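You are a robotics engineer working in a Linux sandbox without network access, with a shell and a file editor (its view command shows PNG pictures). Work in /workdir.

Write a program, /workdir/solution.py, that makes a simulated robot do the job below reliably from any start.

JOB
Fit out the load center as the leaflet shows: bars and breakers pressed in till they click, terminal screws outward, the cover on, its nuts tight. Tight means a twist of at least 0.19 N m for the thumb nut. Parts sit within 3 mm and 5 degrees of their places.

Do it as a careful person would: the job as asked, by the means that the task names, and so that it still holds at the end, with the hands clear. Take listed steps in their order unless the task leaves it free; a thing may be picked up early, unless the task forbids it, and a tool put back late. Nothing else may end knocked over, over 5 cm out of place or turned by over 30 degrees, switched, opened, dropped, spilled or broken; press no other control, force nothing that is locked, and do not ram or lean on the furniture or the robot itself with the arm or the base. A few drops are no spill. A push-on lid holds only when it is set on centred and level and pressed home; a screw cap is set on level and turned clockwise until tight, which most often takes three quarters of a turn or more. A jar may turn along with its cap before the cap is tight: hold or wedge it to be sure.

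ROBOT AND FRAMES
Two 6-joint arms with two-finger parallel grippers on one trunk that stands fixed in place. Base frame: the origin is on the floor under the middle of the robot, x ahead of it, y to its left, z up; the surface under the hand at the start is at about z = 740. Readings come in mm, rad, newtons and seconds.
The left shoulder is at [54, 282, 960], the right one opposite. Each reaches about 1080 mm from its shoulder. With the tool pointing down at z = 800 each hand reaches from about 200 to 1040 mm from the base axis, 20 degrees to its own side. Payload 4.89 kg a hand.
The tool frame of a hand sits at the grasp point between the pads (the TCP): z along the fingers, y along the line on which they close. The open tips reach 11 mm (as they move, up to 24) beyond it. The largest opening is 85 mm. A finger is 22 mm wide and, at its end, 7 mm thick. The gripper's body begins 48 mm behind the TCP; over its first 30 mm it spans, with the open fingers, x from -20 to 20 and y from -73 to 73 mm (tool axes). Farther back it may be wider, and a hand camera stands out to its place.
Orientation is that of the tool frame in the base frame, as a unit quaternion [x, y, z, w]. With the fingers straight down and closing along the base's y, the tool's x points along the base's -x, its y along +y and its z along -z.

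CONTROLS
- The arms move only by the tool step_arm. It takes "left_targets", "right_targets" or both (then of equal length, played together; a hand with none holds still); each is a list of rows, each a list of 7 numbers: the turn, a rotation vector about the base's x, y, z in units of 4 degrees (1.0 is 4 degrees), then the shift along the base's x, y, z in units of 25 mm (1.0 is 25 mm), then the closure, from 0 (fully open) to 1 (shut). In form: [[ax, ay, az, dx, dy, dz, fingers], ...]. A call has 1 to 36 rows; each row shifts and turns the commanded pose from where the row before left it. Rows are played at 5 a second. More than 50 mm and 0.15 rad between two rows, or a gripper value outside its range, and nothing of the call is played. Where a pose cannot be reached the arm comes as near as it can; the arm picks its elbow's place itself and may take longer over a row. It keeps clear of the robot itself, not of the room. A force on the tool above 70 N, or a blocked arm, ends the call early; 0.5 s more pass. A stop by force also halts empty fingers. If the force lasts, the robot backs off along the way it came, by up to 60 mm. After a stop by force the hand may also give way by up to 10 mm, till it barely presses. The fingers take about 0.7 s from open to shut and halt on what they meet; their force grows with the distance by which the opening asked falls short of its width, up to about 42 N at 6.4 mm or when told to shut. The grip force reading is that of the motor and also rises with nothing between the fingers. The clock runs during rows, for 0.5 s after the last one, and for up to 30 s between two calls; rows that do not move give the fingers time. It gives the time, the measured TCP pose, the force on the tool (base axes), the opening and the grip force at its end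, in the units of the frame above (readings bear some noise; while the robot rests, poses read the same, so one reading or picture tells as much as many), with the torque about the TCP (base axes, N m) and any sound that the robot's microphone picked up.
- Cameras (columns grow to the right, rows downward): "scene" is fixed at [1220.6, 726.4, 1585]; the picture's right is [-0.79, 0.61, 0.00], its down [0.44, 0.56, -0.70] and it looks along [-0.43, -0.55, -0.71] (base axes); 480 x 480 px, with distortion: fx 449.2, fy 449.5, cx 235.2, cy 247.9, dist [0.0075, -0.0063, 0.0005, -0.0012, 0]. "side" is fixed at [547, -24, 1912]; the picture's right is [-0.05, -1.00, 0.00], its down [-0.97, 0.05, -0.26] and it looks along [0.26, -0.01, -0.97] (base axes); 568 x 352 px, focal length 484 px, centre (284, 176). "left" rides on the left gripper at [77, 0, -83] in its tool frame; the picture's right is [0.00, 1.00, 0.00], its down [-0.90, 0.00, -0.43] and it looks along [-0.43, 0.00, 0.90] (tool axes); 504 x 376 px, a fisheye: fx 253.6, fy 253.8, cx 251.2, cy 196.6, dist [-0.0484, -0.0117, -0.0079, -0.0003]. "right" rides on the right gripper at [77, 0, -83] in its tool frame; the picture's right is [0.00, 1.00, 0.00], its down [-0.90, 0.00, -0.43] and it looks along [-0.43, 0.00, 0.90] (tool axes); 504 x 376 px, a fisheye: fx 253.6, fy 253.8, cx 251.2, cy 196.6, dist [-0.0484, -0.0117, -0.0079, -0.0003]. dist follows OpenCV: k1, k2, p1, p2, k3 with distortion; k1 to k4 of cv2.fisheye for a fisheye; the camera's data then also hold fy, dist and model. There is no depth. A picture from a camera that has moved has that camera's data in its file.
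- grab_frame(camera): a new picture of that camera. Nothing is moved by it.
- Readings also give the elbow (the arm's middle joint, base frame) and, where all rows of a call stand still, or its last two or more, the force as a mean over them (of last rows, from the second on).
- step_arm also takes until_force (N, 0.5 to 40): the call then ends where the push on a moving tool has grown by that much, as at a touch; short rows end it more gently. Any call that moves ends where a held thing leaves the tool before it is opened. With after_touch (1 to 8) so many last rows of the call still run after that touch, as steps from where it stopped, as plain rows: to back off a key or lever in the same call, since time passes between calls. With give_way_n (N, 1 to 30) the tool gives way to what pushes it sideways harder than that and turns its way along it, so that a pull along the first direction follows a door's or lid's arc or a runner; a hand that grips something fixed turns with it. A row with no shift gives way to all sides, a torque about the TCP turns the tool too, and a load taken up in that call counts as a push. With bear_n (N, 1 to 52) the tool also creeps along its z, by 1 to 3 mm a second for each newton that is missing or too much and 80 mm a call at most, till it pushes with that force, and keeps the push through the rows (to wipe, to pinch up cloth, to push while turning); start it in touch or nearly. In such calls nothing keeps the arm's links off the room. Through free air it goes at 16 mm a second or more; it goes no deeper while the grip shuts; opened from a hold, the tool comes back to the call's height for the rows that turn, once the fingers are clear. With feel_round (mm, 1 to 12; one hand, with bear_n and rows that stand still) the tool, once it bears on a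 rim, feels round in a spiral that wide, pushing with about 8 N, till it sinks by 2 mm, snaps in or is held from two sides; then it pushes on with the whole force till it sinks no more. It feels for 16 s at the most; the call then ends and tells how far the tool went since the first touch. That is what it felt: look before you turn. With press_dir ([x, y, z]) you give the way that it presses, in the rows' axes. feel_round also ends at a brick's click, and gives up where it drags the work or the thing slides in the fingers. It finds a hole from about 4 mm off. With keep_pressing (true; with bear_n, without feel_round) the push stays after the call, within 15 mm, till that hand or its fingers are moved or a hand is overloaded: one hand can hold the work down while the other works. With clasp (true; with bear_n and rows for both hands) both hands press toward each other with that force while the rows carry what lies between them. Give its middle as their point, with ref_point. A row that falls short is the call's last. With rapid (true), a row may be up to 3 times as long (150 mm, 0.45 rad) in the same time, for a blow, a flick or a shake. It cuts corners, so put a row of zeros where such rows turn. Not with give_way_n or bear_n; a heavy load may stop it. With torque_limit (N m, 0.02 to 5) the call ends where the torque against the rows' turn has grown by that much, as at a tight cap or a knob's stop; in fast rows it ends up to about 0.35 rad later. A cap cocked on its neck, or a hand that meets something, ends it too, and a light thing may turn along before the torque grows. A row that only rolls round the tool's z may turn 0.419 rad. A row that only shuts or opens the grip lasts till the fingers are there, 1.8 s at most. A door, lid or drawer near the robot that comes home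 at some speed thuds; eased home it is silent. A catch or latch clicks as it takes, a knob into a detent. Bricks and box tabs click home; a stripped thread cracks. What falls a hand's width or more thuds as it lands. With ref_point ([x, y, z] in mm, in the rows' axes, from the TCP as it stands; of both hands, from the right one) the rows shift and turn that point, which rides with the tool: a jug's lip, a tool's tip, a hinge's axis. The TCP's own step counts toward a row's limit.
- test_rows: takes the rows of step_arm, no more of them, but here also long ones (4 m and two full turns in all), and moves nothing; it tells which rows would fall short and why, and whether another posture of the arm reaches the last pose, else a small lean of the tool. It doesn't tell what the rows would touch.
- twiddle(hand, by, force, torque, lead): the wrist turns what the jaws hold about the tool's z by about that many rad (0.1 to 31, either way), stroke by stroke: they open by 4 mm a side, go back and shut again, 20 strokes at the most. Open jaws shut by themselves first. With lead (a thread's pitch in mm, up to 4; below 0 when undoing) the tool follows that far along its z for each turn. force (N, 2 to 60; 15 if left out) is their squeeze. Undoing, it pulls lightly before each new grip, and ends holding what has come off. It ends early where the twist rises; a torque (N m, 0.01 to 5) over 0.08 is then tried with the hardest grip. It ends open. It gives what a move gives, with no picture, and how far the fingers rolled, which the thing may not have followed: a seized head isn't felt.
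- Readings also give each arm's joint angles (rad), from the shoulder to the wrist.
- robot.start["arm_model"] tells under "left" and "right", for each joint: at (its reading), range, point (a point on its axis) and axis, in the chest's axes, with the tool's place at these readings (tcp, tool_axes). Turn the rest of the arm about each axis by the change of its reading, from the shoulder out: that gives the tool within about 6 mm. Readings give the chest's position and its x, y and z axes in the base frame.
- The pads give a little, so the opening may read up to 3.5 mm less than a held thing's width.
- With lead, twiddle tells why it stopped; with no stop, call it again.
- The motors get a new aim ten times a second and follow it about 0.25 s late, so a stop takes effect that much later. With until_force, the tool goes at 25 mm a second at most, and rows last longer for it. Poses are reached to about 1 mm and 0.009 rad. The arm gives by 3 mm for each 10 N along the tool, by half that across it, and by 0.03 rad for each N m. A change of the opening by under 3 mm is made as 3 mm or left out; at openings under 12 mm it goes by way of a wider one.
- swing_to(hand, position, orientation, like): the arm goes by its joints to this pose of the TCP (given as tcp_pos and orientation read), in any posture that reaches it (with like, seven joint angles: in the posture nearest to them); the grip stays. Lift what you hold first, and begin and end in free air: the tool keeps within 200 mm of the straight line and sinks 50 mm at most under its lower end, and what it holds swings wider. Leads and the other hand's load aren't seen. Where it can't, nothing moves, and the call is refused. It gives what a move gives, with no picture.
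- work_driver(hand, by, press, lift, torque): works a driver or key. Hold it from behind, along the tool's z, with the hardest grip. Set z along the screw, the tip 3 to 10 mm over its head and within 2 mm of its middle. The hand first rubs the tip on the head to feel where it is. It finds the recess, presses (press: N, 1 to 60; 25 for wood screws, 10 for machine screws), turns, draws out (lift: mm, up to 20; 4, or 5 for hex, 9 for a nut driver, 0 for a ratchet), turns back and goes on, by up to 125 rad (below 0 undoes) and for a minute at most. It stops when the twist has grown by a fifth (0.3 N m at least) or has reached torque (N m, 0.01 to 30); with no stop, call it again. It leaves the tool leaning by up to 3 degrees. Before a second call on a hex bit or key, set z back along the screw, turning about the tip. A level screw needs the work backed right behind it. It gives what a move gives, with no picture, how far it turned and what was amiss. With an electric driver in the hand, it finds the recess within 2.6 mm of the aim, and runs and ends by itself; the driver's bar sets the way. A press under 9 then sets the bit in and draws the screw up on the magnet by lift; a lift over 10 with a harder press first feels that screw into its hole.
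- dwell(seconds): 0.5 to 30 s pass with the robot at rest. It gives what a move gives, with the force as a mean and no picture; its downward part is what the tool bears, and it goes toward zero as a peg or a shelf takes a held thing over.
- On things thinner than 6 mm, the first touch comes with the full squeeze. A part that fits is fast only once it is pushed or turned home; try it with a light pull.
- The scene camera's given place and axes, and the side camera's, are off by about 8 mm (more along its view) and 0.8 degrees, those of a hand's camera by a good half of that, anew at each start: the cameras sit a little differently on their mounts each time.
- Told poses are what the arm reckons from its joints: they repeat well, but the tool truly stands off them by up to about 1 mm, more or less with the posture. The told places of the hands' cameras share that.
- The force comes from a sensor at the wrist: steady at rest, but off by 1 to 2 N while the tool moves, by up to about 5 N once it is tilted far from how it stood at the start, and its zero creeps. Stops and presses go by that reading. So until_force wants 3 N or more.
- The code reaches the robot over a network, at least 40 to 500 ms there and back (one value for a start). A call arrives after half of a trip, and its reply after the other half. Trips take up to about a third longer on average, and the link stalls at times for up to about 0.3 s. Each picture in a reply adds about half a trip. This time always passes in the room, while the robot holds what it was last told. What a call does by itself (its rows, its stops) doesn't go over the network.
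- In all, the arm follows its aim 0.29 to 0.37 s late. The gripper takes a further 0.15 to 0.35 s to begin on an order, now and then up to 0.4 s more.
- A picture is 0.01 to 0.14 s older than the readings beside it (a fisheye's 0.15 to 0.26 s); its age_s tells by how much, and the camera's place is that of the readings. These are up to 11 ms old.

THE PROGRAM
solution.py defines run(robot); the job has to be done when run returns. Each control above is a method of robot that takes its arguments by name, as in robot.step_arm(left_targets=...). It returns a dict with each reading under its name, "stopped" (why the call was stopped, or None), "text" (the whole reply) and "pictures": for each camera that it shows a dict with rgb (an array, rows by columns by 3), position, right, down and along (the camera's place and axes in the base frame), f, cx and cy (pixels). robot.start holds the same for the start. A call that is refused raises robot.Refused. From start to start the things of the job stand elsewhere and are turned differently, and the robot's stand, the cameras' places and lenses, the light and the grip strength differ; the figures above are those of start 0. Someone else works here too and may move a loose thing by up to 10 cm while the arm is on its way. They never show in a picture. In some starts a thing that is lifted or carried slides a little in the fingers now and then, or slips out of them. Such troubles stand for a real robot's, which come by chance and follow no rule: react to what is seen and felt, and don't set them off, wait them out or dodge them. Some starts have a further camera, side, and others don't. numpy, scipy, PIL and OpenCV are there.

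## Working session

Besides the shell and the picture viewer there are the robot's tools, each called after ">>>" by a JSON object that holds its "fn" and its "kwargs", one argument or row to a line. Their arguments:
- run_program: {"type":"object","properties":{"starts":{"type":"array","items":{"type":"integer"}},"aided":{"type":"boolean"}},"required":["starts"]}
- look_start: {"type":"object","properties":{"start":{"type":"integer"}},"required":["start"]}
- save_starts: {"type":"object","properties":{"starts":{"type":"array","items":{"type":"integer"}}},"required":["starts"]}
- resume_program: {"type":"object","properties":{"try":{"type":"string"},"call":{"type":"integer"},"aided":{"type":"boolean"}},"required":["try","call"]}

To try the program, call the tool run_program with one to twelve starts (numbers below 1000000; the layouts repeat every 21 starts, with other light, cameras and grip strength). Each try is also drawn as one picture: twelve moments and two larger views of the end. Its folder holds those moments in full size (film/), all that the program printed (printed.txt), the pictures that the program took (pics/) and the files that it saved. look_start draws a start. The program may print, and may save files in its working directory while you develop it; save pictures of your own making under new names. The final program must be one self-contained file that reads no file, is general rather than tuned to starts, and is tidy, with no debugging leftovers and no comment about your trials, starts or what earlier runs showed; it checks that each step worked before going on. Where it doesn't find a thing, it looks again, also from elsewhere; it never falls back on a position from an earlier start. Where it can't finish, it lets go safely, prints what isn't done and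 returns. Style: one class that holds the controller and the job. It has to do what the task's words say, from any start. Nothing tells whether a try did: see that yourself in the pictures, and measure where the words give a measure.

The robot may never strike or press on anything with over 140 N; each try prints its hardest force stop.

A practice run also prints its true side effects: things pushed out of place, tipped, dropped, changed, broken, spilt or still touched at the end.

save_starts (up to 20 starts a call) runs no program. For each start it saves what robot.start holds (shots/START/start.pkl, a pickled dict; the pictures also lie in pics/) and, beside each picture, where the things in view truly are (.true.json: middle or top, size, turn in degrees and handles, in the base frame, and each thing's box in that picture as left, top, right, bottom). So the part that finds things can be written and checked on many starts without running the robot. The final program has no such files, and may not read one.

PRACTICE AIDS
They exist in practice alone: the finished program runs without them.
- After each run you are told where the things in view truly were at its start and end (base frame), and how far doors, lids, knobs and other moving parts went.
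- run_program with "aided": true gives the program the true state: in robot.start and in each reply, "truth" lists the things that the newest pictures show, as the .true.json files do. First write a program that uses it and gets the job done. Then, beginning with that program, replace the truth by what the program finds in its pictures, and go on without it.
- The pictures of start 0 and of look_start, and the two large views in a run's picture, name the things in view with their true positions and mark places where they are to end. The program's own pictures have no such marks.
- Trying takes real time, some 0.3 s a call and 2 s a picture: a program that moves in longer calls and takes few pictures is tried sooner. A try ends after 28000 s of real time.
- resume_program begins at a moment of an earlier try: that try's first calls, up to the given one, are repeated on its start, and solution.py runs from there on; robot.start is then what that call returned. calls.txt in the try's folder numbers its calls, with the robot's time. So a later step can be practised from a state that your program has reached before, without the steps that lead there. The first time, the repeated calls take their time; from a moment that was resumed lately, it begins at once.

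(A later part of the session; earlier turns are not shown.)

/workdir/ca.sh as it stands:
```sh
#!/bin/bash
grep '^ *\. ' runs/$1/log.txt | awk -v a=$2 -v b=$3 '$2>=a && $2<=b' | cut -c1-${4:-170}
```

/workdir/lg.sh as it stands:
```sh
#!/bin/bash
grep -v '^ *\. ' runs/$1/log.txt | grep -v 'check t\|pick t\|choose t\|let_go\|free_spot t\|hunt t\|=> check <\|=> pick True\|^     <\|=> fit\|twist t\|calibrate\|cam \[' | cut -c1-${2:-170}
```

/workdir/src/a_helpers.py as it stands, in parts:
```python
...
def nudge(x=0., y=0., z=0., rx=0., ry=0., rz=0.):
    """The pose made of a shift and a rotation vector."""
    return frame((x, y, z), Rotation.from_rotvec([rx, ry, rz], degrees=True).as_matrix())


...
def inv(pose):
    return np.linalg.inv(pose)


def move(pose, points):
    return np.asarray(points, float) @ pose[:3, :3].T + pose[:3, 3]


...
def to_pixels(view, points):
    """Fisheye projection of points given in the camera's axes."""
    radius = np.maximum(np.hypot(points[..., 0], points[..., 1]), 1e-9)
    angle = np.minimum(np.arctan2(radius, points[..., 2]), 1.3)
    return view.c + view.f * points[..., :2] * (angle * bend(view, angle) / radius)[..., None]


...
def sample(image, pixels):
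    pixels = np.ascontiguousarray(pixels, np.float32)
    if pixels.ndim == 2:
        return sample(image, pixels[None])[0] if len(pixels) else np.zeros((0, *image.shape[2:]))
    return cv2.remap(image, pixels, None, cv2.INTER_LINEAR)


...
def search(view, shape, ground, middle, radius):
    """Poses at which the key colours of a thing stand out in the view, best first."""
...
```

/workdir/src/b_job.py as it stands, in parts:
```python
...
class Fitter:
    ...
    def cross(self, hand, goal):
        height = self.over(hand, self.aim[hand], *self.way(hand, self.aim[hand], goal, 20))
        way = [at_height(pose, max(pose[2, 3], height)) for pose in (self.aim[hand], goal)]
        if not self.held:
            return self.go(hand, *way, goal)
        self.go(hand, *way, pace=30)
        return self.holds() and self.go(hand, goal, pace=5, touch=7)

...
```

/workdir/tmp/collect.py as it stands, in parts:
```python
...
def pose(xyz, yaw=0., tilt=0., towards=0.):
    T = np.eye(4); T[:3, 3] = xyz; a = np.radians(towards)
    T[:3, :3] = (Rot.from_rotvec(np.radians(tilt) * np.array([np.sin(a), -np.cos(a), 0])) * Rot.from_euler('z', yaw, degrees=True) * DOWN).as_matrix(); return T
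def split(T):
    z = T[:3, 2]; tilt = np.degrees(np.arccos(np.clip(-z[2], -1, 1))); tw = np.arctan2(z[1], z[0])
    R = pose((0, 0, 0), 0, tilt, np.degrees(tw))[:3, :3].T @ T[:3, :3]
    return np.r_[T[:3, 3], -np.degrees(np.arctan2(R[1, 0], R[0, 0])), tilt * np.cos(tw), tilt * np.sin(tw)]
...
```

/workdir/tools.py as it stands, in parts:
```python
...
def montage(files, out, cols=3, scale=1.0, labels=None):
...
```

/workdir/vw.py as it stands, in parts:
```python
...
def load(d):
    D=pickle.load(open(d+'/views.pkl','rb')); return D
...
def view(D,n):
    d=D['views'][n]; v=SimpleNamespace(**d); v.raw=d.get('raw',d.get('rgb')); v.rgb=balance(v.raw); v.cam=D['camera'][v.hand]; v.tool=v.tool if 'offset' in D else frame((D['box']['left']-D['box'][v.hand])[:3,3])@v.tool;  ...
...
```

View /workdir/runs/022_start12/film.png

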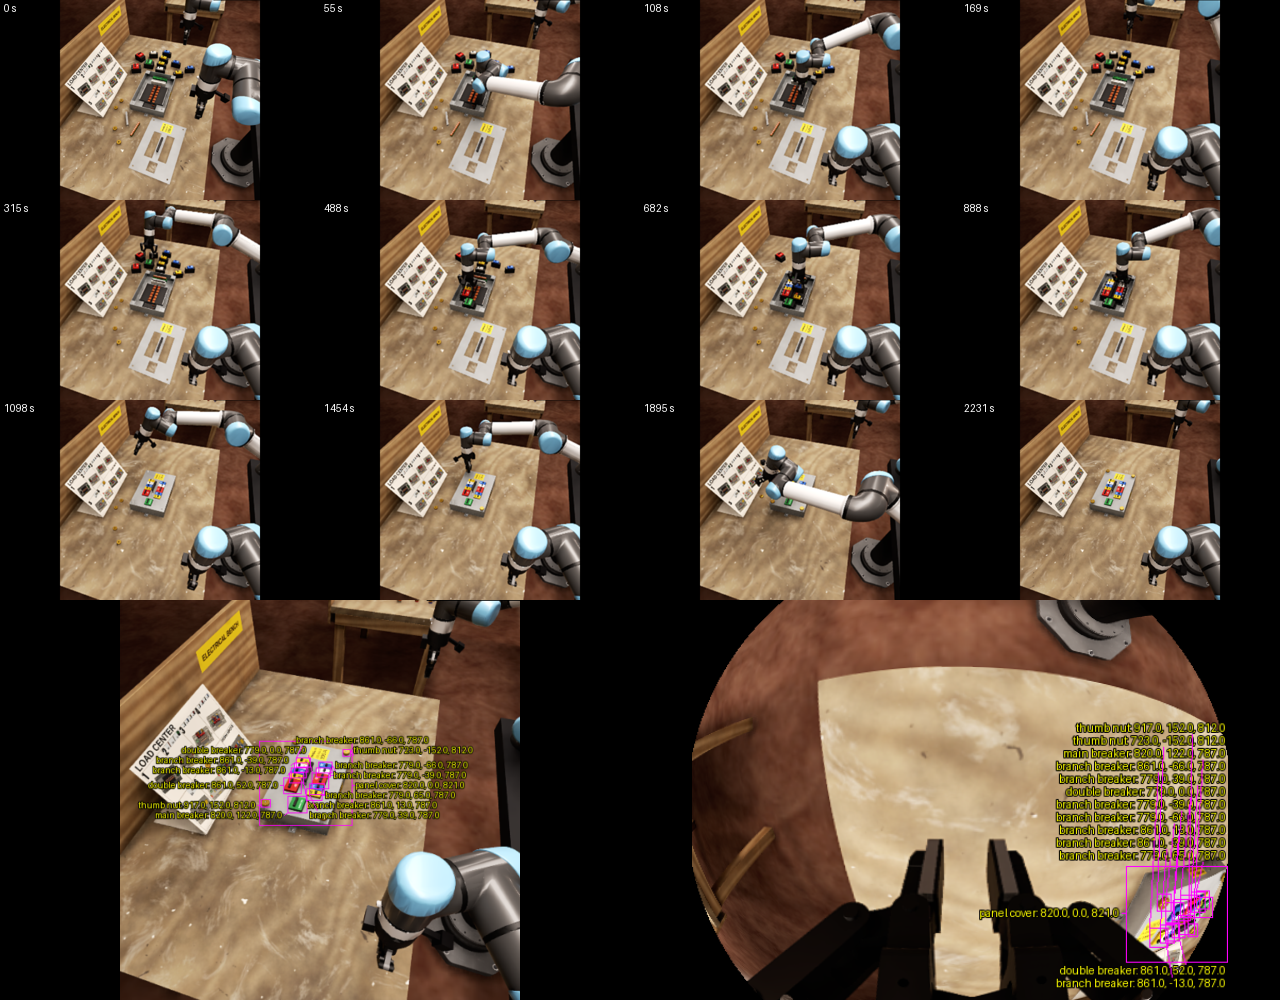

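```bash
cd /workdir && cat > tmp/leaf.py <<'E'
import sys; sys.path.insert(0,'/workdir')
from vw import *
def leaflet(run):
    D=load(run); best=None
    a,b,c=np.array([1060,160,742.]),np.array([1060,-270,742.]),np.array([1215,160,992.])
    u,v=np.meshgrid(np.linspace(0,1,860),np.linspace(1,0,590))
    P=a+u[...,None]*(b-a)+v[...,None]*(c-a)
    out=np.zeros((*u.shape,3),np.uint8); score=np.zeros(u.shape)
    for n in range(len(D['views'])):
        d=D['views'][n]
        if n>30: break
        V=view(D,n); L=move(inv(V.pose),P); px=to_pixels(V,L)
        r=np.linalg.norm(L,axis=-1); nrm=np.cross(b-a,c-a); nrm/=np.linalg.norm(nrm)
        s=(sample(V.free,px)>.99)*np.abs((P-V.pose[:3,3])@nrm)/r**3
        out[s>score]=sample(V.raw,px)[s>score]; score=np.maximum(score,s)
    return out[...,::-1]
ims=[leaflet('runs/'+r) for r in sys.argv[1:]]
cv2.imwrite('tmp/leaf.png',np.hstack(ims))
E
python3 tmp/leaf.py 022_start11 022_start12 && echo ok
```

```text
ok
```

View /workdir/tmp/leaf.png

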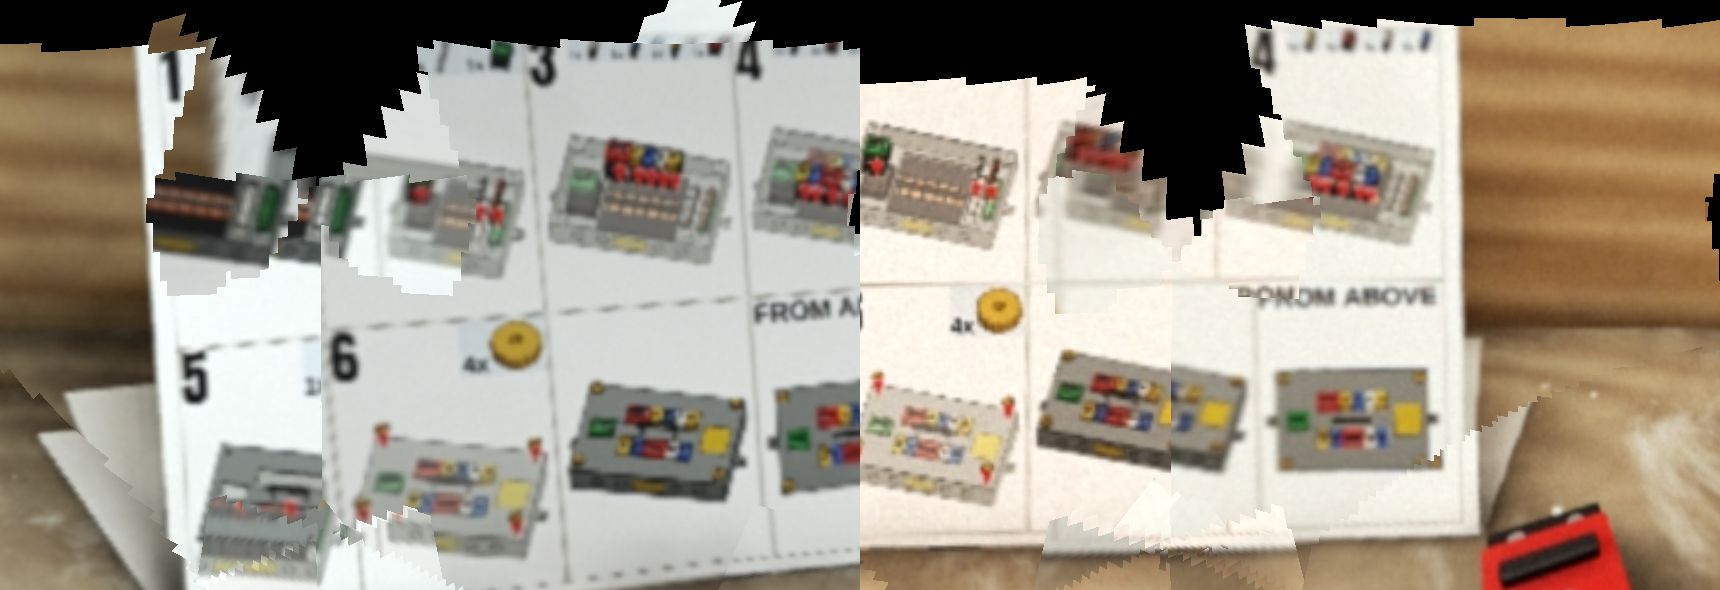

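```bash
cd /workdir && cat > tmp/faces.py <<'E'
import sys; sys.path.insert(0,'/workdir')
from vw import *
import re
run='runs/022_start11'; D=load(run); ims=[]; labels=[]
log=open(run+'/log.txt').read().split('\n'); last=None
for l in log:
    m=re.search(r'look (\d+)$',l)
    if m: last=int(m.group(1))
    m=re.search(r'=> check <(\w+ breaker) \[(.*?)\]',l)
    if m:
        x,y,z,yaw=map(float,m.group(2).split()); V=view(D,last); T=nudge(x,y,740.5+57,rz=yaw)
        u,v=np.meshgrid(np.linspace(30,-30,300),np.linspace(30,-30,300))
        P=move(T,np.dstack([v,u,0*u])); ims.append(sample(V.raw,to_pixels(V,move(inv(V.pose),P)))[...,::-1].copy()); labels.append(m.group(1))
montage(ims,'tmp/m1.png',4,labels=labels)
E
python3 tmp/faces.py && echo ok; ls runs/008_start1/pics | head -50 | tr '\n' ' '
```

```text
ok
000_left.json 000_left.png 000_right.json 000_right.png 000_scene.json 000_scene.png 000_side.json 000_side.png 007_left.json 007_left.png 010_left.json 010_left.png 012_left.json 012_left.png 015_left.json 015_left.png 017_left.json 017_left.png 020_left.json 020_left.png 022_left.json 022_left.png 025_left.json 025_left.png 027_left.json 027_left.png 030_left.json 030_left.png 033_left.json 033_left.png 036_left.json 036_left.png 040_right.json 040_right.png 042_right.json 042_right.png 045_right.json 045_right.png 048_right.json 048_right.png 050_right.json 050_right.png 053_right.json 053_right.png 056_right.json 056_right.png 058_right.json 058_right.png 061_right.json 061_right.png 
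```

View /workdir/tmp/m1.png

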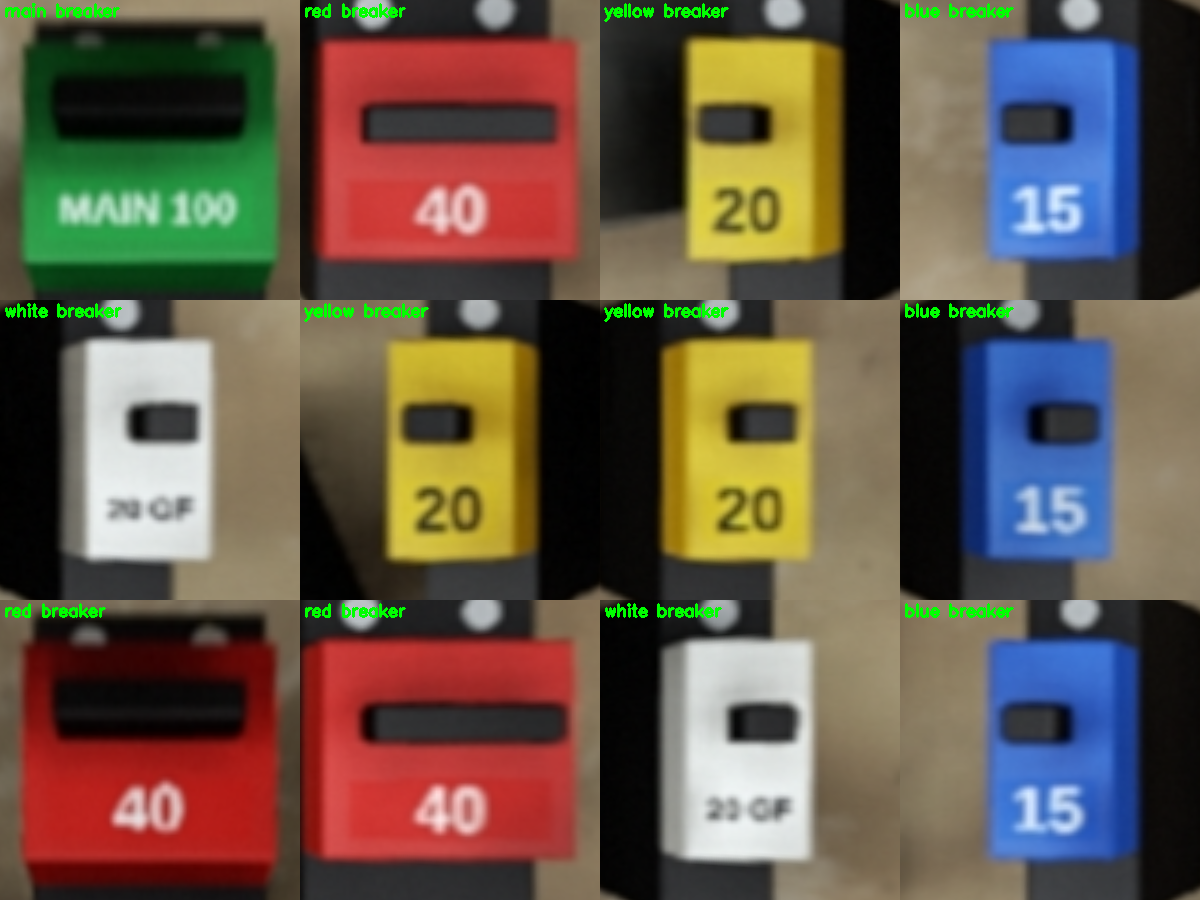

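>>> {"fn": "run_program", "kwargs": {
  "starts": [13,14,15,16]
}}

```text
start 13: the program ran to its end; ended at 2403 s after 856 calls; force stops 0; side effects: none; picture: runs/023_start13/film.png
truly, at the start (base frame, mm): panel cover middle [680.0, 369.0, 759.0], turned -82.0 degrees; double breaker middle [938.0, -227.0, 773.0], turned -88.0 degrees; branch breaker middle [845.0, -298.0, 773.0], turned -93.0 degrees; branch breaker middle [645.0, -360.0, 773.0], turned -103.0 degrees; branch breaker middle [916.0, -447.0, 773.0], turned -119.0 degrees; branch breaker middle [667.0, -196.0, 773.0], turned -109.0 degrees; branch breaker middle [696.0, -438.0, 773.0], turned -110.0 degrees; branch breaker middle [793.0, -225.0, 773.0], turned -86.0 degrees; double breaker middle [1053.0, -386.0, 773.0], turned -107.0 degrees; branch breaker middle [648.0, -291.0, 773.0], turned -102.0 degrees; branch breaker middle [882.0, -386.0, 773.0], turned -95.0 degrees; main breaker middle [951.0, -311.0, 773.0], turned -98.0 degrees; neutral bar middle [934.0, 245.0, 750.0], turned 6.0 degrees; ground bar middle [1075.0, 399.0, 750.0], turned -14.0 degrees; thumb nut middle [991.0, 159.0, 747.0], turned -82.0 degrees; thumb nut middle [996.0, 245.0, 747.0], turned -76.0 degrees
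truly, at the end (base frame, mm): panel cover middle [820.0, 0.0, 821.0], turned -90.0 degrees; double breaker middle [861.0, 52.0, 787.0], turned -90.0 degrees; branch breaker middle [861.0, -66.0, 787.0], turned -90.0 degrees; branch breaker middle [861.0, -13.0, 787.0], turned -89.0 degrees; branch breaker middle [779.0, -39.0, 787.0], turned 90.0 degrees; branch breaker middle [861.0, 13.0, 787.0], turned -90.0 degrees; branch breaker middle [779.0, -66.0, 787.0], turned 90.0 degrees; branch breaker middle [861.0, -39.0, 787.0], turned -90.0 degrees; double breaker middle [779.0, 0.0, 787.0], turned 90.0 degrees; branch breaker middle [779.0, 39.0, 787.0], turned 90.0 degrees; branch breaker middle [779.0, 65.0, 787.0], turned 90.0 degrees; main breaker middle [820.0, 122.0, 787.0], turned -90.0 degrees; neutral bar middle [820.0, -106.0, 781.0], turned -90.0 degrees; ground bar middle [820.0, -142.0, 781.0], turned 90.0 degrees; thumb nut middle [723.0, -152.0, 812.0], turned 116.0 degrees; thumb nut middle [917.0, -152.0, 812.0], turned -43.0 degrees
left 0 pics 101 cpu 228 real 2023

start 14: the program ran to its end; ended at 1878 s after 642 calls; force stops 0; side effects: none; picture: runs/023_start14/film.png
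truly, at the start (base frame, mm): panel cover middle [752.0, 418.0, 759.0], turned -98.0 degrees; double breaker middle [977.0, -217.0, 773.0], turned -104.0 degrees; branch breaker middle [867.0, -293.0, 773.0], turned -78.0 degrees; branch breaker middle [614.0, -276.0, 773.0], turned -109.0 degrees; branch breaker middle [839.0, -433.0, 773.0], turned -73.0 degrees; branch breaker middle [681.0, -217.0, 773.0], turned -101.0 degrees; branch breaker middle [661.0, -371.0, 773.0], turned -116.0 degrees; branch breaker middle [811.0, -231.0, 773.0], turned -89.0 degrees; double breaker middle [951.0, -405.0, 773.0], turned -90.0 degrees; branch breaker middle [709.0, -271.0, 773.0], turned -90.0 degrees; branch breaker middle [841.0, -371.0, 773.0], turned -90.0 degrees; main breaker middle [989.0, -323.0, 773.0], turned -77.0 degrees; neutral bar middle [969.0, 186.0, 750.0], turned -8.0 degrees; ground bar middle [948.0, 356.0, 750.0], turned -2.0 degrees; thumb nut middle [924.0, 211.0, 747.0], turned -87.0 degrees; thumb nut middle [1088.0, 246.0, 747.0], turned -108.0 degrees
truly, at the end (base frame, mm): panel cover middle [819.0, -1.0, 821.0], turned -90.0 degrees; double breaker middle [779.0, 0.0, 787.0], turned 91.0 degrees; branch breaker middle [779.0, 65.0, 787.0], turned 89.0 degrees; branch breaker middle [861.0, -13.0, 787.0], turned -90.0 degrees; branch breaker middle [861.0, -39.0, 787.0], turned -90.0 degrees; branch breaker middle [861.0, 13.0, 787.0], turned -90.0 degrees; branch breaker middle [779.0, 39.0, 787.0], turned 90.0 degrees; branch breaker middle [779.0, -39.0, 787.0], turned 89.0 degrees; double breaker middle [861.0, 52.0, 787.0], turned -90.0 degrees; branch breaker middle [779.0, -66.0, 787.0], turned 90.0 degrees; branch breaker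 middle [861.0, -66.0, 787.0], turned -90.0 degrees; main breaker middle [820.0, 122.0, 787.0], turned -90.0 degrees; neutral bar middle [820.0, -106.0, 781.0], turned 90.0 degrees; ground bar middle [820.0, -142.0, 781.0], turned 90.0 degrees; thumb nut middle [723.0, 152.0, 812.0], turned 172.0 degrees; thumb nut middle [723.0, -152.0, 812.0], turned -144.0 degrees
left 0 pics 67 cpu 144 real 1596

start 15: the program ran to its end; ended at 2273 s after 702 calls; force stops 0; side effects: none; picture: runs/023_start15/film.png
truly, at the start (base frame, mm): panel cover middle [697.0, 381.0, 759.0], turned -97.0 degrees; double breaker middle [972.0, -209.0, 773.0], turned -62.0 degrees; branch breaker middle [833.0, -290.0, 773.0], turned -91.0 degrees; branch breaker middle [636.0, -321.0, 773.0], turned -76.0 degrees; branch breaker middle [844.0, -450.0, 773.0], turned -121.0 degrees; branch breaker middle [725.0, -223.0, 773.0], turned -102.0 degrees; branch breaker middle [721.0, -425.0, 773.0], turned -123.0 degrees; branch breaker middle [833.0, -236.0, 773.0], turned -110.0 degrees; double breaker middle [948.0, -422.0, 773.0], turned -120.0 degrees; branch breaker middle [744.0, -340.0, 773.0], turned -94.0 degrees; branch breaker middle [837.0, -381.0, 773.0], turned -78.0 degrees; main breaker middle [967.0, -327.0, 773.0], turned -86.0 degrees; neutral bar middle [887.0, 290.0, 750.0], turned -4.0 degrees; ground bar middle [939.0, 376.0, 750.0], turned -3.0 degrees; thumb nut middle [993.0, 141.0, 747.0], turned -59.0 degrees; thumb nut middle [1020.0, 217.0, 747.0], turned -54.0 degrees
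truly, at the end (base frame, mm): panel cover middle [820.0, -1.0, 821.0], turned -90.0 degrees; double breaker middle [779.0, 0.0, 787.0], turned 90.0 degrees; branch breaker middle [779.0, 65.0, 787.0], turned 89.0 degrees; branch breaker middle [861.0, -13.0, 787.0], turned -90.0 degrees; branch breaker middle [779.0, -39.0, 787.0], turned 90.0 degrees; branch breaker middle [861.0, 13.0, 787.0], turned -90.0 degrees; branch breaker middle [779.0, 39.0, 787.0], turned 90.0 degrees; branch breaker middle [861.0, -39.0, 787.0], turned -90.0 degrees; double breaker middle [861.0, 52.0, 787.0], turned -90.0 degrees; branch breaker middle [779.0, -66.0, 787.0], turned 90.0 degrees; branch breaker middle [861.0, -66.0, 787.0], turned -90.0 degrees; main breaker middle [820.0, 122.0, 787.0], turned -90.0 degrees; neutral bar middle [820.0, -106.0, 781.0], turned 90.0 degrees; ground bar middle [820.0, -142.0, 781.0], turned 90.0 degrees; thumb nut middle [723.0, -152.0, 812.0], turned 23.0 degrees; thumb nut middle [917.0, 152.0, 812.0], turned -85.0 degrees
left 0 pics 69 cpu 146 real 1841

start 16: the program ran to its end; ended at 2014 s after 709 calls; force stops 0; side effects: none; picture: runs/023_start16/film.png
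truly, at the start (base frame, mm): panel cover middle [700.0, 399.0, 759.0], turned -98.0 degrees; double breaker middle [993.0, -212.0, 773.0], turned -84.0 degrees; branch breaker middle [863.0, -290.0, 773.0], turned -82.0 degrees; branch breaker middle [657.0, -348.0, 773.0], turned -81.0 degrees; branch breaker middle [827.0, -453.0, 773.0], turned -97.0 degrees; branch breaker middle [655.0, -207.0, 773.0], turned -119.0 degrees; branch breaker middle [725.0, -410.0, 773.0], turned -99.0 degrees; branch breaker middle [755.0, -241.0, 773.0], turned -116.0 degrees; double breaker middle [945.0, -445.0, 773.0], turned -84.0 degrees; branch breaker middle [660.0, -278.0, 773.0], turned -76.0 degrees; branch breaker middle [852.0, -385.0, 773.0], turned -89.0 degrees; main breaker middle [979.0, -291.0, 773.0], turned -97.0 degrees; neutral bar middle [959.0, 283.0, 750.0], turned -1.0 degrees; ground bar middle [917.0, 385.0, 750.0], turned -10.0 degrees; thumb nut middle [1002.0, 212.0, 747.0], turned -124.0 degrees; thumb nut middle [1026.0, 261.0, 747.0], turned -78.0 degrees
truly, at the end (base frame, mm): panel cover middle [820.0, -1.0, 821.0], turned -90.0 degrees; double breaker middle [779.0, 0.0, 787.0], turned 90.0 degrees; branch breaker middle [779.0, 65.0, 787.0], turned 90.0 degrees; branch breaker middle [861.0, -13.0, 787.0], turned -90.0 degrees; branch breaker middle [779.0, -39.0, 787.0], turned 90.0 degrees; branch breaker middle [861.0, 13.0, 787.0], turned -90.0 degrees; branch breaker middle [779.0, -66.0, 787.0], turned 90.0 degrees; branch breaker middle [861.0, -39.0, 787.0], turned -90.0 degrees; double breaker middle [861.0, 52.0, 787.0], turned -90.0 degrees; branch breaker middle [779.0, 39.0, 787.0], turned 90.0 degrees; branch breaker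 middle [861.0, -66.0, 787.0], turned -90.0 degrees; main breaker middle [820.0, 122.0, 787.0], turned -90.0 degrees; neutral bar middle [820.0, -106.0, 781.0], turned 90.0 degrees; ground bar middle [820.0, -142.0, 781.0], turned 90.0 degrees; thumb nut middle [917.0, -152.0, 812.0], turned -164.0 degrees; thumb nut middle [917.0, 152.0, 812.0], turned -115.0 degrees
left 0 pics 76 cpu 210 real 1760
```

```bash
cd /workdir
cat > odd.sh <<'E'
#!/bin/bash
# only the unusual lines of a run's log
./lg.sh $1 ${2:-170} | grep -v 'feel_height\|click_in t\|screw_on t\|twist\|direct=True\|=> click_in True\|=> screw_on True\|=> set_down True\|set_down t\|free_spot\|truth \[\]\|hunt#\|^    <thumb' | awk '/^fit/{f=$0;next} {if(f)print f; f=""; print}'
E
chmod +x odd.sh; for s in 13 14 15 16; do echo == $s; ./odd.sh 023_start$s; done
```

```text
== 13
fit t110 call 58 <neutral bar [   0.  -106.    41.6    0. ] q=0.00>
 drag t110 call 58 <neutral bar [   0.  -106.    41.6    0. ] q=0.00>
 => drag False
 survey t110 call 58 0
fit t300 call 142 <main breaker [  0.  122.1  46.8   0. ] q=0.00>
  examine t313 call 146 main breaker [ 949.5 -312.4  772.6]
   => hunt [<main breaker [1047.9 -303.6  772.6   -7.6] q=0.93>a0.88 e0.62]
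   => hunt [<main breaker [1048.1 -304.2  772.6   -7.6] q=0.95>a0.86 e0.62]
  => examine <main breaker [1048.1 -304.2  772.6   -7.6] q=0.95>a0.86 e0.62
fit t434 call 196 <red breaker [41.  52.4 46.8  0. ] q=0.00>
 => click_in False
 recover t460 call 209
  examine t464 call 212 red breaker [860.8  52.  806.1]
   => hunt [<red breaker [861.1  51.8 787.9   0.1] up[0.02, 0.0, 1.0] q=0.90>a0.84 e0.44]
  => examine <red breaker [861.1  51.8 787.9   0.1] up[0.02, 0.0, 1.0] q=0.90>a0.84 e0.44
fit t775 call 375 <red breaker [-41.   -0.   46.8 180. ] q=0.00>
 => choose <right <red breaker [1052.4 -386.8  772.6  -17.3] q=0.88> direct=False cost=113 w=51 roll=0 [1044.3 -384.3  793.3  -17.3   19.1   -5.9]>
fit t937 call 461 <cover [ 0.   0.  78.8  0. ] q=0.00>
 put_cover_on t960 call 472
 => put_cover_on False
 recover t961 call 473
  examine t965 call 476 cover [691.9 334.  852.1]
   => hunt [<cover [680.6 369.  757.6   7.4] q=1.00>a0.91 e1.48]
  => examine <cover [680.6 369.  757.6   7.4] q=1.00>a0.91 e1.48
 put_cover_on t1021 call 496
 => put_cover_on False
 recover t1022 call 497
  examine t1026 call 500 cover [685.6 355.3 851.7]
   => hunt [<cover [681.2 369.2 757.6   7.7] q=1.00>a0.91 e1.50]
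  => examine <cover [681.2 369.2 757.6   7.7] q=1.00>a0.91 e1.50
 put_cover_on t1077 call 520
 => put_cover_on True
survey t1145 call 555
fit t1422 call 626 <thumb nut [  97.  -152.    70.8    0. ] q=0.00>
 => choose <left <thumb nut [995.2 243.2 746.9   2.3] q=0.91> direct=False cost=103 w=26 roll=0 [991.9 243.1 767.6   2.3  10.    0.4]>
 => screw_on False
 recover t1483 call 653
  examine t1486 call 656 thumb nut [719.1 117.5 857.8]
   => hunt [<thumb nut [ 687.2  161.   747.  -109.6] q=0.96>a0.80 e0.74]
  => examine <thumb nut [ 687.2  161.   747.  -109.6] q=0.96>a0.80 e0.74
fit t1729 call 692 <thumb nut [ 97.  152.   70.8   0. ] q=0.00>
 => choose <left <thumb nut [990.2 158.6 746.9   8.8] q=0.93> direct=False cost=118 w=26 roll=0 [ 983.8  157.6  766.8 -171.2   19.8    3. ]>
 recover t1756 call 703
  examine t1760 call 706 thumb nut [990.2 157.8 773.3]
   => hunt [<thumb nut [ 989.7  160.1  747.  -135.6] q=0.97>a0.75 e0.94]
  => examine <thumb nut [ 989.7  160.1  747.  -135.6] q=0.97>a0.75 e0.94
 => choose <left <thumb nut [ 989.7  160.1  747.  -135.6] q=0.97>a0.75 e0.94 direct=False cost=118 w=26 roll=0 [ 983.4  158.5  766.9 -165.6   19.4    5. ]>
 => set_down False
 recover t1818 call 728
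  examine t1822 call 731 thumb nut [938.7 234.6 792.9]
   => hunt [<thumb nut [961.1 180.6 746.9 165.3] up[-0.0, -0.0, -1.0] q=0.96>a0.70 e0.88]
  => examine <thumb nut [961.1 180.6 746.9 165.3] up[-0.0, -0.0, -1.0] q=0.96>a0.70 e0.88
 => choose <left <thumb nut [1065.8  279.3  746.9    0. ] q=0.88> direct=False cost=126 w=26 roll=0 [1062.3  279.3  768.9    0.    30.     0. ]>
fit t2084 call 780 <thumb nut [ -97.  -152.    70.8    0. ] q=0.00>
 => choose <left <thumb nut [961.1 180.6 746.9 165.3] up[-0.0, -0.0, -1.0] q=0.96>a0.70 e0.88 direct=False cost=310 w=26 roll=0 [964.5 181.6 765.1  15.3   9.6   2.6]>
 => choose <left <thumb nut [788.9 318.6 746.9 149.9] up[-0.0, 0.0, -1.0] q=1.00> direct=False cost=265 w=26 roll=0 [795.5 329.9 761.7  59.9 -30.1 -51.9]>
 => choose <left <thumb nut [789.7 319.7 752.9 120. ] up[-0.0, 1.0, -0.0] q=1.00> direct=False cost=167 w=26 roll=0 [ 802.   326.8  767.5 -150.   -34.6  -20. ]>
== 14
fit t109 call 58 <neutral bar [   0.  -106.    41.6    0. ] q=0.00>
 drag t109 call 58 <neutral bar [   0.  -106.    41.6    0. ] q=0.00>
 => drag False
 survey t109 call 58 0
fit t638 call 326 <red breaker [-41.   -0.   46.8 180. ] q=0.00>
 => choose <right <red breaker [ 976.  -217.7  772.7  -14.5] q=0.96> direct=False cost=106 w=51 roll=0 [ 971.8 -216.6  794.5  -14.5    9.7   -2.5]>
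fit t797 call 410 <cover [ 0.   0.  78.8  0. ] q=0.00>
 put_cover_on t820 call 421
 => put_cover_on True
survey t887 call 456
fit t1157 call 521 <thumb nut [  97.  -152.    70.8    0. ] q=0.00>
 => choose <left <thumb nut [963.  268.2 747.    6.4] q=0.92> direct=False cost=103 w=26 roll=0 [959.8 268.7 767.7  -8.6   9.9  -1.5]>
fit t1399 call 561 <thumb nut [ 97.  152.   70.8   0. ] q=0.00>
 => choose <left <thumb nut [1018.5  300.5  747.     2.1] q=0.94> direct=False cost=110 w=26 roll=0 [1012.   300.2  766.8    2.1   20.     0.7]>
fit t1636 call 601 <thumb nut [ -97.  -152.    70.8    0. ] q=0.00>
 => choose <left <thumb nut [1086.7  245.5  747.     0.6] q=0.91> direct=False cost=144 w=26 roll=0 [1079.9  245.4  768.     0.6   40.     0.4]>
== 15
fit t131 call 58 <neutral bar [   0.  -106.    41.6    0. ] q=0.00>
 drag t131 call 58 <neutral bar [   0.  -106.    41.6    0. ] q=0.00>
 => drag False
 survey t131 call 58 0
fit t367 call 151 <main breaker [  0.  122.1  46.8   0. ] q=0.00>
 => choose <right <main breaker [ 966.3 -327.3  773.1    4.2] q=0.97> direct=False cost=103 w=51 roll=0 [ 964.2 -327.5  795.2    4.2    5.     0.4]>
fit t828 call 353 <red breaker [-41.   -0.   46.8 180. ] q=0.00>
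 => choose <right <red breaker [ 971.7 -209.4  773.1   27.6] q=0.97> direct=False cost=109 w=51 roll=0 [ 967.9 -211.4  794.9   27.6    8.9    4.6]>
fit t1018 call 436 <cover [ 0.   0.  78.8  0. ] q=0.00>
 put_cover_on t1042 call 445
 => put_cover_on True
survey t1122 call 480
fit t1195 call 520 <thumb nut [-97.  152.   70.8   0. ] q=0.00>
 => choose <left <thumb nut [998.9 326.8 747.4   0. ] q=0.94> direct=False cost=103 w=26 roll=0 [995.6 326.8 768.1   0.   10.    0. ]>
fit t1471 call 568 <thumb nut [  97.  -152.    70.8    0. ] q=0.00>
 => choose <left <thumb nut [982.5 414.8 747.4  -0. ] q=0.93> direct=False cost=103 w=26 roll=0 [979.3 414.  768.1  15.    9.7   2.6]>
fit t1732 call 608 <thumb nut [ 97.  152.   70.8   0. ] q=0.00>
 => choose <left <thumb nut [1020.   217.7  747.4    0.6] q=0.89> direct=False cost=110 w=26 roll=0 [1013.5  217.7  767.3    0.6   20.     0.2]>
fit t1987 call 648 <thumb nut [ -97.  -152.    70.8    0. ] q=0.00>
 => choose <left <thumb nut [993.1 141.2 747.4   5.6] q=0.93> direct=False cost=121 w=26 roll=0 [ 986.6  140.5  768.1 -174.4   19.9    1.9]>
== 16
fit t105 call 58 <neutral bar [   0.  -106.    41.6    0. ] q=0.00>
 drag t105 call 58 <neutral bar [   0.  -106.    41.6    0. ] q=0.00>
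 => drag False
 survey t105 call 58 0
  examine t217 call 110 neutral bar [958.2 283.1 751.7]
   => hunt [<neutral bar [884.1 241.6 751.7  85.2] q=0.80>a0.77 e0.67]
   => hunt [<neutral bar [883.8 241.8 751.7  85.2] q=0.96>a0.90 e0.65]
  => examine <neutral bar [883.8 241.8 751.7  85.2] q=0.96>a0.90 e0.65
 => pick False
fit t750 call 368 <red breaker [-41.   -0.   46.8 180. ] q=0.00>
 => choose <right <red breaker [ 991.7 -213.1  773.8    6.4] q=0.90> direct=False cost=108 w=51 roll=0 [ 985.3 -213.8  795.2    6.4   14.9    1.7]>
fit t915 call 459 <cover [ 0.   0.  78.8  0. ] q=0.00>
 put_cover_on t937 call 470
 => put_cover_on True
survey t1004 call 506
fit t1057 call 545 <thumb nut [-97.  152.   70.8   0. ] q=0.00>
 => choose <left <thumb nut [1002.3  319.4  748.1   -8.5] q=0.93> direct=False cost=103 w=26 roll=0 [999.  319.  768.8   6.5   9.9   1.1]>
fit t1297 call 587 <thumb nut [  97.  -152.    70.8    0. ] q=0.00>
 => choose <left <thumb nut [1001.7  212.3  748.1    6.7] q=0.93> direct=False cost=110 w=26 roll=0 [995.2 211.5 767.9   6.7  19.9   2.3]>
fit t1544 call 629 <thumb nut [ 97.  152.   70.8   0. ] q=0.00>
 => choose <left <thumb nut [1025.3  260.7  748.1    3.8] q=0.90> direct=False cost=110 w=26 roll=0 [1018.8  260.3  767.9    3.8   20.     1.3]>
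fit t1778 call 669 <thumb nut [ -97.  -152.    70.8    0. ] q=0.00>
 => choose <left <thumb nut [1056.3  392.   748.1   -2.5] q=0.93> direct=False cost=110 w=26 roll=0 [1049.8  392.3  767.9   -2.5   20.    -0.9]>
```

```bash
cd /workdir && ./ca.sh 023_start13 200 232 230; echo; ./ca.sh 023_start13 466 476 230; echo; ./ca.sh 023_start13 492 500 230; echo;  ./ca.sh 023_start13 516 524 230; echo; ./ca.sh 023_start13 648 654 230;  ./ca.sh 023_start13 698 704 230; ./ca.sh 023_start13 724 729 230; echo; sed -n '/^fit t105/,/^fit t[23]/p' runs/023_start16/log.txt | grep -v '^ *\. ' | cut -c1-200 | tail -42
```

```text
  . 200 step r n3 u [ 938.1 -232.1  857.   -87.5   -0.6   14.8] F [ 0.8 -0.5 -0.5] op 57.6 
  . 201 step r n1 u [ 938.1 -232.2  857.   -87.5   -0.6   14.8] F [ 0.8 -0.5 -0.4] op 57.6 
  . 202 step r n10 u6 [ 937.7 -232.2  809.9  -87.5   -0.6   14.8] F [ 0.   0.4 -0.1] op 57.6 
  . 203 step r n1 u [ 937.7 -232.2  810.1  -87.5   -0.6   14.8] F [ 0.6 -0.4 -0.7] op 44.0 
  . 204 step r n3 u [ 937.5 -232.   833.9  -87.5   -0.7   14.9] F [ 0.1 -0.1 -2.4] op 44.0 
  . 205 step r n13 u [860.3  46.5 901.9 -89.7   0.1  15.1] F [-0.7  0.2 -3.2] op 44.0 
  . 206 step r n11 u7 [860.4  46.9 851.1 -89.5   0.1  15.1] F [-0.1  0.  -2.7] op 44.0 
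  . 207 step r n1 u [860.4  46.9 851.2 -89.5   0.1  15.1] F [-0.1 -0.1 -3. ] op 44.0 
  . 208 step r n2 u5 [860.6  46.7 845.2 -89.5   0.2  15.2] F [-0.1 -0.3 -0.4] op 43.5 
  . 209 step r n14 u4 [860.7  46.7 843.6 -89.5   0.   15.2] F [ 0.3 -0.5 -0.8] op 35.5 stopped in row 1 (right hand): the held thing left the tool; the commanded pose is now the measured one
   . 210 step r n1 u [860.7  46.7 843.6 -89.5   0.   15.2] F [ 0.3 -0.2 -0.5] op 35.5 
   . 211 step r n1 u [860.7  46.7 843.6 -89.5   0.2  15.2] F [ 0.2 -0.6 -0.4] op 56.8 
   . 212 step r n1 u [860.7  46.7 857.  -89.7   0.2  15.2] F [-0.1  0.5 -1.3] op 56.8 
   . 213 step l n3 u [499.1 518.6 968.2  -0.3  -0.2  -0.2] F [-0.2 -0.1 -0.1] op 17.9 
   . 214 step r n18 u [ 500.9 -519.5  969.3   -0.1   -0.    -0.1] F [-0.2 -0.2 -0.2] op 56.8 
   . 215 step l n19 u [859.2  51.4 891.3 103.8   0.4  -0. ] F [ 0.   0.4 -0.1] op 85.1 
   . 216 step l n1 u [859.1  51.5 891.5 103.6   0.6  -0. ] F [-0.2  0.4  0.2] op 85.1 
   . 217 look 40
   . 218 step l n21 u [859.5  51.3 891.5 -16.2  -0.2  -0.3] F [-0.4  0.5  0. ] op 85.1 
   . 219 step l n1 u [859.5  51.2 891.6 -16.2  -0.2  -0.3] F [-0.4  0.2  0. ] op 85.1 
   . 220 look 41
   . 221 step l n21 u [ 859.6   51.4  891.5 -136.5   -0.2    0.4] F [-0.4  0.2  0.1] op 85.1 
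   . 222 step l n1 u [ 859.6   51.4  891.5 -136.4   -0.2    0.4] F [-0.4  0.2 -0.1] op 85.1 
   . 223 look 42
   . 224 step l n10 u [857.7  51.2 856.3 -90.3   1.2   0.4] F [ 0.4 -0.3  0.8] op 56.0 
   . 225 step l n1 u [857.6  51.2 856.2 -90.3   1.2   0.4] F [ 0.2 -0.3  0.9] op 56.0 
   . 226 look 43
  . 227 step l n3 u [857.7  51.2 856.3 -90.3   1.2   0.4] F [ 0.3 -0.1  0.7] op 56.0 
  . 228 step l n1 u [857.6  51.2 856.2 -90.3   1.2   0.4] F [ 0.3 -0.4  0.9] op 56.0 
  . 229 step l n1 u [857.7  51.2 856.3 -90.3   1.2   0.4] F [ 0.4 -0.1  0.7] op 56.0 
  . 230 step l n1 u [858.8  51.3 857.2 -89.8   1.3  -0.2] F [-0.5  0.   0.2] op 56.0 
  . 231 step l n7 u6 [859.5  51.  822.9 -89.8   1.4  -0.1] F [-0.3 -0.1  0.7] op 56.0 
  . 232 step l n1 u [859.4  51.1 823.1 -89.8   1.2  -0.1] F [0.  0.  0.8] op 44.0 

  . 466 step l n3 u [680.5 367.4 857.  -82.   -0.4   0.1] F [-0.6 -0.1  0. ] op 31.2 
  . 467 step l n1 u [680.5 367.4 857.  -82.   -0.4   0.1] F [-0.5  0.   0.2] op 31.2 
  . 468 step l n1 u [680.5 367.4 857.  -82.   -0.4   0.1] F [-0.3 -0.1  0.1] op 31.2 
  . 469 step l n1 u [679.1 367.8 856.5 -82.    0.1   0.2] F [-0.4 -0.1  0.1] op 31.2 
  . 470 step l n16 u6 [679.4 367.9 778.4 -82.    0.1   0.2] F [-0.6  0.2  0.7] op 31.2 
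  . 471 step l n1 u [679.3 368.  778.3 -82.3   0.1   0.2] F [0.  0.  0.5] op 11.5 
  . 472 step l n3 u [678.8 368.2 802.4 -82.5   0.1   0.2] F [-0.4 -0.1 -6.1] op 11.5 
  . 473 step l n17 u [691.9 333.9 872.8 -82.9  -0.1   0.1] F [-0.2  0.7  0.2] op 2.9 stopped in row 5 (left hand): the held thing left the tool; the commanded pose is now the measured one
   . 474 step l n1 u [691.9 333.6 872.5 -82.9  -0.2  -0. ] F [-0.1  1.1  0.6] op 2.9 
   . 475 step l n1 u [691.9 333.6 872.6 -82.9  -0.2  -0. ] F [-0.1  1.   0.6] op 32.0 
   . 476 step l n1 u [691.9 333.6 872.6 -82.9  -0.2  -0. ] F [-0.3  1.   0.4] op 32.0 

  . 492 step l n1 u [682.3 369.9 855.5  97.5   0.   -0.2] F [-0.7 -0.1  0. ] op 31.7 
  . 493 step l n1 u [680.1 369.4 856.5  97.5   0.   -0.2] F [ 0.   0.6 -0.2] op 31.7 
  . 494 step l n16 u6 [680.3 369.2 778.6  97.5   0.   -0.2] F [-0.5  0.   0.8] op 31.7 
  . 495 step l n1 u [680.3 369.2 778.7  97.5   0.   -0.2] F [-0.5  0.2  1.6] op 11.5 
  . 496 step l n3 u [679.6 369.2 803.2  97.5   0.   -0.2] F [-0.5 -0.2 -5.3] op 11.5 
  . 497 step l n17 u [685.6 355.3 872.8  97.1  -0.    0.3] F [-0.4  0.5  0.2] op 2.9 stopped in row 4 (left hand): the held thing left the tool; the commanded pose is now the measured one
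   . 498 step l n1 u [685.8 355.  872.9  97.    0.1   0.2] F [-0.6  0.5 -0.3] op 2.9 
   . 499 step l n1 u [685.8 355.  872.8  97.    0.1   0.2] F [-0.6  0.  -0.3] op 31.7 
   . 500 step l n1 u [685.8 355.  872.8  97.    0.1   0.2] F [-0.8  0.3 -0.1] op 31.7 

  . 516 step l n1 u [682.4 368.5 857.2  97.5  -0.2  -0. ] F [-0.7 -0.1  0.5] op 31.2 
  . 517 step l n1 u [681.2 369.4 856.6  97.5   0.4   0.1] F [-0.7 -0.3  0.1] op 31.2 
  . 518 step l n16 u6 [681.3 369.7 778.   97.5   0.4   0.1] F [-0.5 -0.1  0.3] op 31.2 
  . 519 step l n1 u [681.3 369.7 778.   97.5   0.3   0.2] F [0.6 0.  0.6] op 11.5 
  . 520 step l n3 u [681.3 370.1 802.4  97.5   0.3   0.2] F [-0.5  0.7 -5.3] op 11.5 
  . 521 step l n17 u [819.5   0.  872.1  89.9   0.3  -0. ] F [-1.1  0.1 -5.5] op 11.5 
  . 522 step l n1 u7 [819.4  -0.1 871.7  90.    0.3   0. ] F [-1.1  0.6 -5.2] op 11.5 
  . 523 step l n1 u [819.4   0.  871.7  90.    0.3   0. ] F [-0.8  0.6 -5.2] op 11.5 
  . 524 step l n4 u5 [819.9  -0.2 859.4  90.    0.3   0. ] F [-0.9  0.  -5. ] op 11.5 

  . 648 step r n1 u [628.3 240.3 872.4  39.8   0.4   0.2] F [ 0.1 -0.3  0.7] op 41.9 
  . 649 step r n1 u [629.6 239.8 872.6  39.3  -0.1  -0. ] F [0.1 0.7 1.7] op 41.9 
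  . 650 step r n21 u6 [630.  239.8 767.3  39.3  -0.1  -0. ] F [ 0.2 -0.3  0.9] op 41.9 
  . 651 step r n1 u [630.  239.9 767.5  39.3  -0.    0.1] F [ 0.2 -0.2  1. ] op 25.6 
  . 652 step r n2 u [630.2 239.  791.   39.3  -0.1  -0. ] F [ 0.6 -0.3 -0.1] op 25.6 
  . 653 step r n20 u [719.9 118.  878.4  31.8  -0.3   0.2] F [0.4 0.2 1.3] op 18.4 stopped in row 9 (right hand): the held thing left the tool; the commanded pose is now the measured one heard: thud
   . 654 step r n1 u [719.8 118.  878.3  31.9  -0.3   0.2] F [0.4 0.1 1.1] op 18.4 
  . 698 step l n1 u [ 983.   158.6  874.1 -171.7   19.6    3. ] F [-0.9 -0.2  0.8] op 41.9 
  . 699 step l n1 u [ 983.   158.6  874.1 -171.7   19.6    3. ] F [-1.1 -0.2  0.6] op 41.9 
  . 700 step l n1 u [ 984.4  156.9  875.  -171.3   19.6    3.3] F [-0.9  0.   0.3] op 41.9 
  . 701 step l n22 u6 [ 984.3  156.9  767.2 -171.3   19.5    3.3] F [-0.5  0.5  1. ] op 41.9 
  . 702 step l n1 u [ 984.3  156.8  767.4 -171.3   19.6    3.3] F [-0.3  0.2  0.7] op 25.9 
  . 703 step l n3 u [ 984.3  156.8  793.8 -171.3   19.5    3.3] F [-1.1  0.1  0.1] op 17.9 stopped in row 3 (left hand): the held thing left the tool; the commanded pose is now the measured one
   . 704 step l n1 u [ 984.3  156.8  793.7 -171.3   19.5    3.3] F [-0.9  0.   0. ] op 17.9 
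  . 724 step l n1 u [ 983.4  158.2  874.4 -165.6   19.3    5. ] F [-1.2 -0.3  0.2] op 42.4 
  . 725 step l n22 u6 [ 983.5  158.1  766.8 -165.6   19.5    5. ] F [-1.4 -0.1  0.5] op 42.4 
  . 726 step l n1 u [ 983.5  158.1  766.9 -165.6   19.5    5. ] F [-1.4 -0.2  0.6] op 25.6 
  . 727 step l n3 u [ 983.6  158.3  793.1 -165.6   19.3    5. ] F [-0.9 -0.3 -0.9] op 25.6 
  . 728 step l n36 u [937.9 238.1 813.6 -22.6   0.7  -9. ] F [ 0.1 -0.9  0.5] op 17.9 stopped in row 24 (left hand): the held thing left the tool; the commanded pose is now the measured one
   . 729 step l n1 u [938.  238.2 813.7 -22.7   0.6  -9. ] F [ 0.  -0.8  1. ] op 17.9 

  free_spot t1567 call 640
  => free_spot [902.2 282.  768.9 -15.   19.3  -5.2]
  let_go t1575 call 644
 => set_down True
 choose t1580 call 647
 => choose <left <thumb nut [907.9 279.9 748.2  -0.3] q=1.00> direct=True cost=-0 w=26 roll=0 [907.9 279.9 769.2  -0.3   0.   -0. ]>
 pick t1580 call 647
  check t1580 call 647
  => check <thumb nut [908.1 279.5 748.1  10.2] q=0.92>
 => pick True
 screw_on t1594 call 655
  twist t1603 call 661 left
  => twist True
  feel_height t1771 call 665 left [916.  152.3 818.9]
  => feel_height 819.4763574081339
 => screw_on True
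=> fit True
fit t1778 call 669 <thumb nut [ -97.  -152.    70.8    0. ] q=0.00>
 choose t1778 call 669
 => choose <left <thumb nut [1056.3  392.   748.1   -2.5] q=0.93> direct=False cost=110 w=26 roll=0 [1049.8  392.3  767.9   -2.5   20.    -0.9]>
 pick t1778 call 669
  check t1778 call 669
  => check <thumb nut [1057.   392.   748.1    3.8] q=0.94>
 => pick True
 set_down t1793 call 677
  free_spot t1793 call 677
  => free_spot [902.  400.3 768.2  -0.   20.    0. ]
  let_go t1801 call 681
 => set_down True
 choose t1806 call 684
 => choose <left <thumb nut [908.6 400.3 748.2   0.2] q=1.00> direct=True cost=-0 w=26 roll=0 [908.6 400.3 769.2  15.2   0.    0. ]>
 pick t1806 call 684
  check t1806 call 684
  => check <thumb nut [909.  400.1 748.1  10.2] q=0.90>
 => pick True
 screw_on t1820 call 692
  twist t1834 call 699 left
  => twist True
  feel_height t2000 call 703 left [ 722.8 -152.2  818.9]
  => feel_height 819.576357408134
 => screw_on True
=> fit True
```

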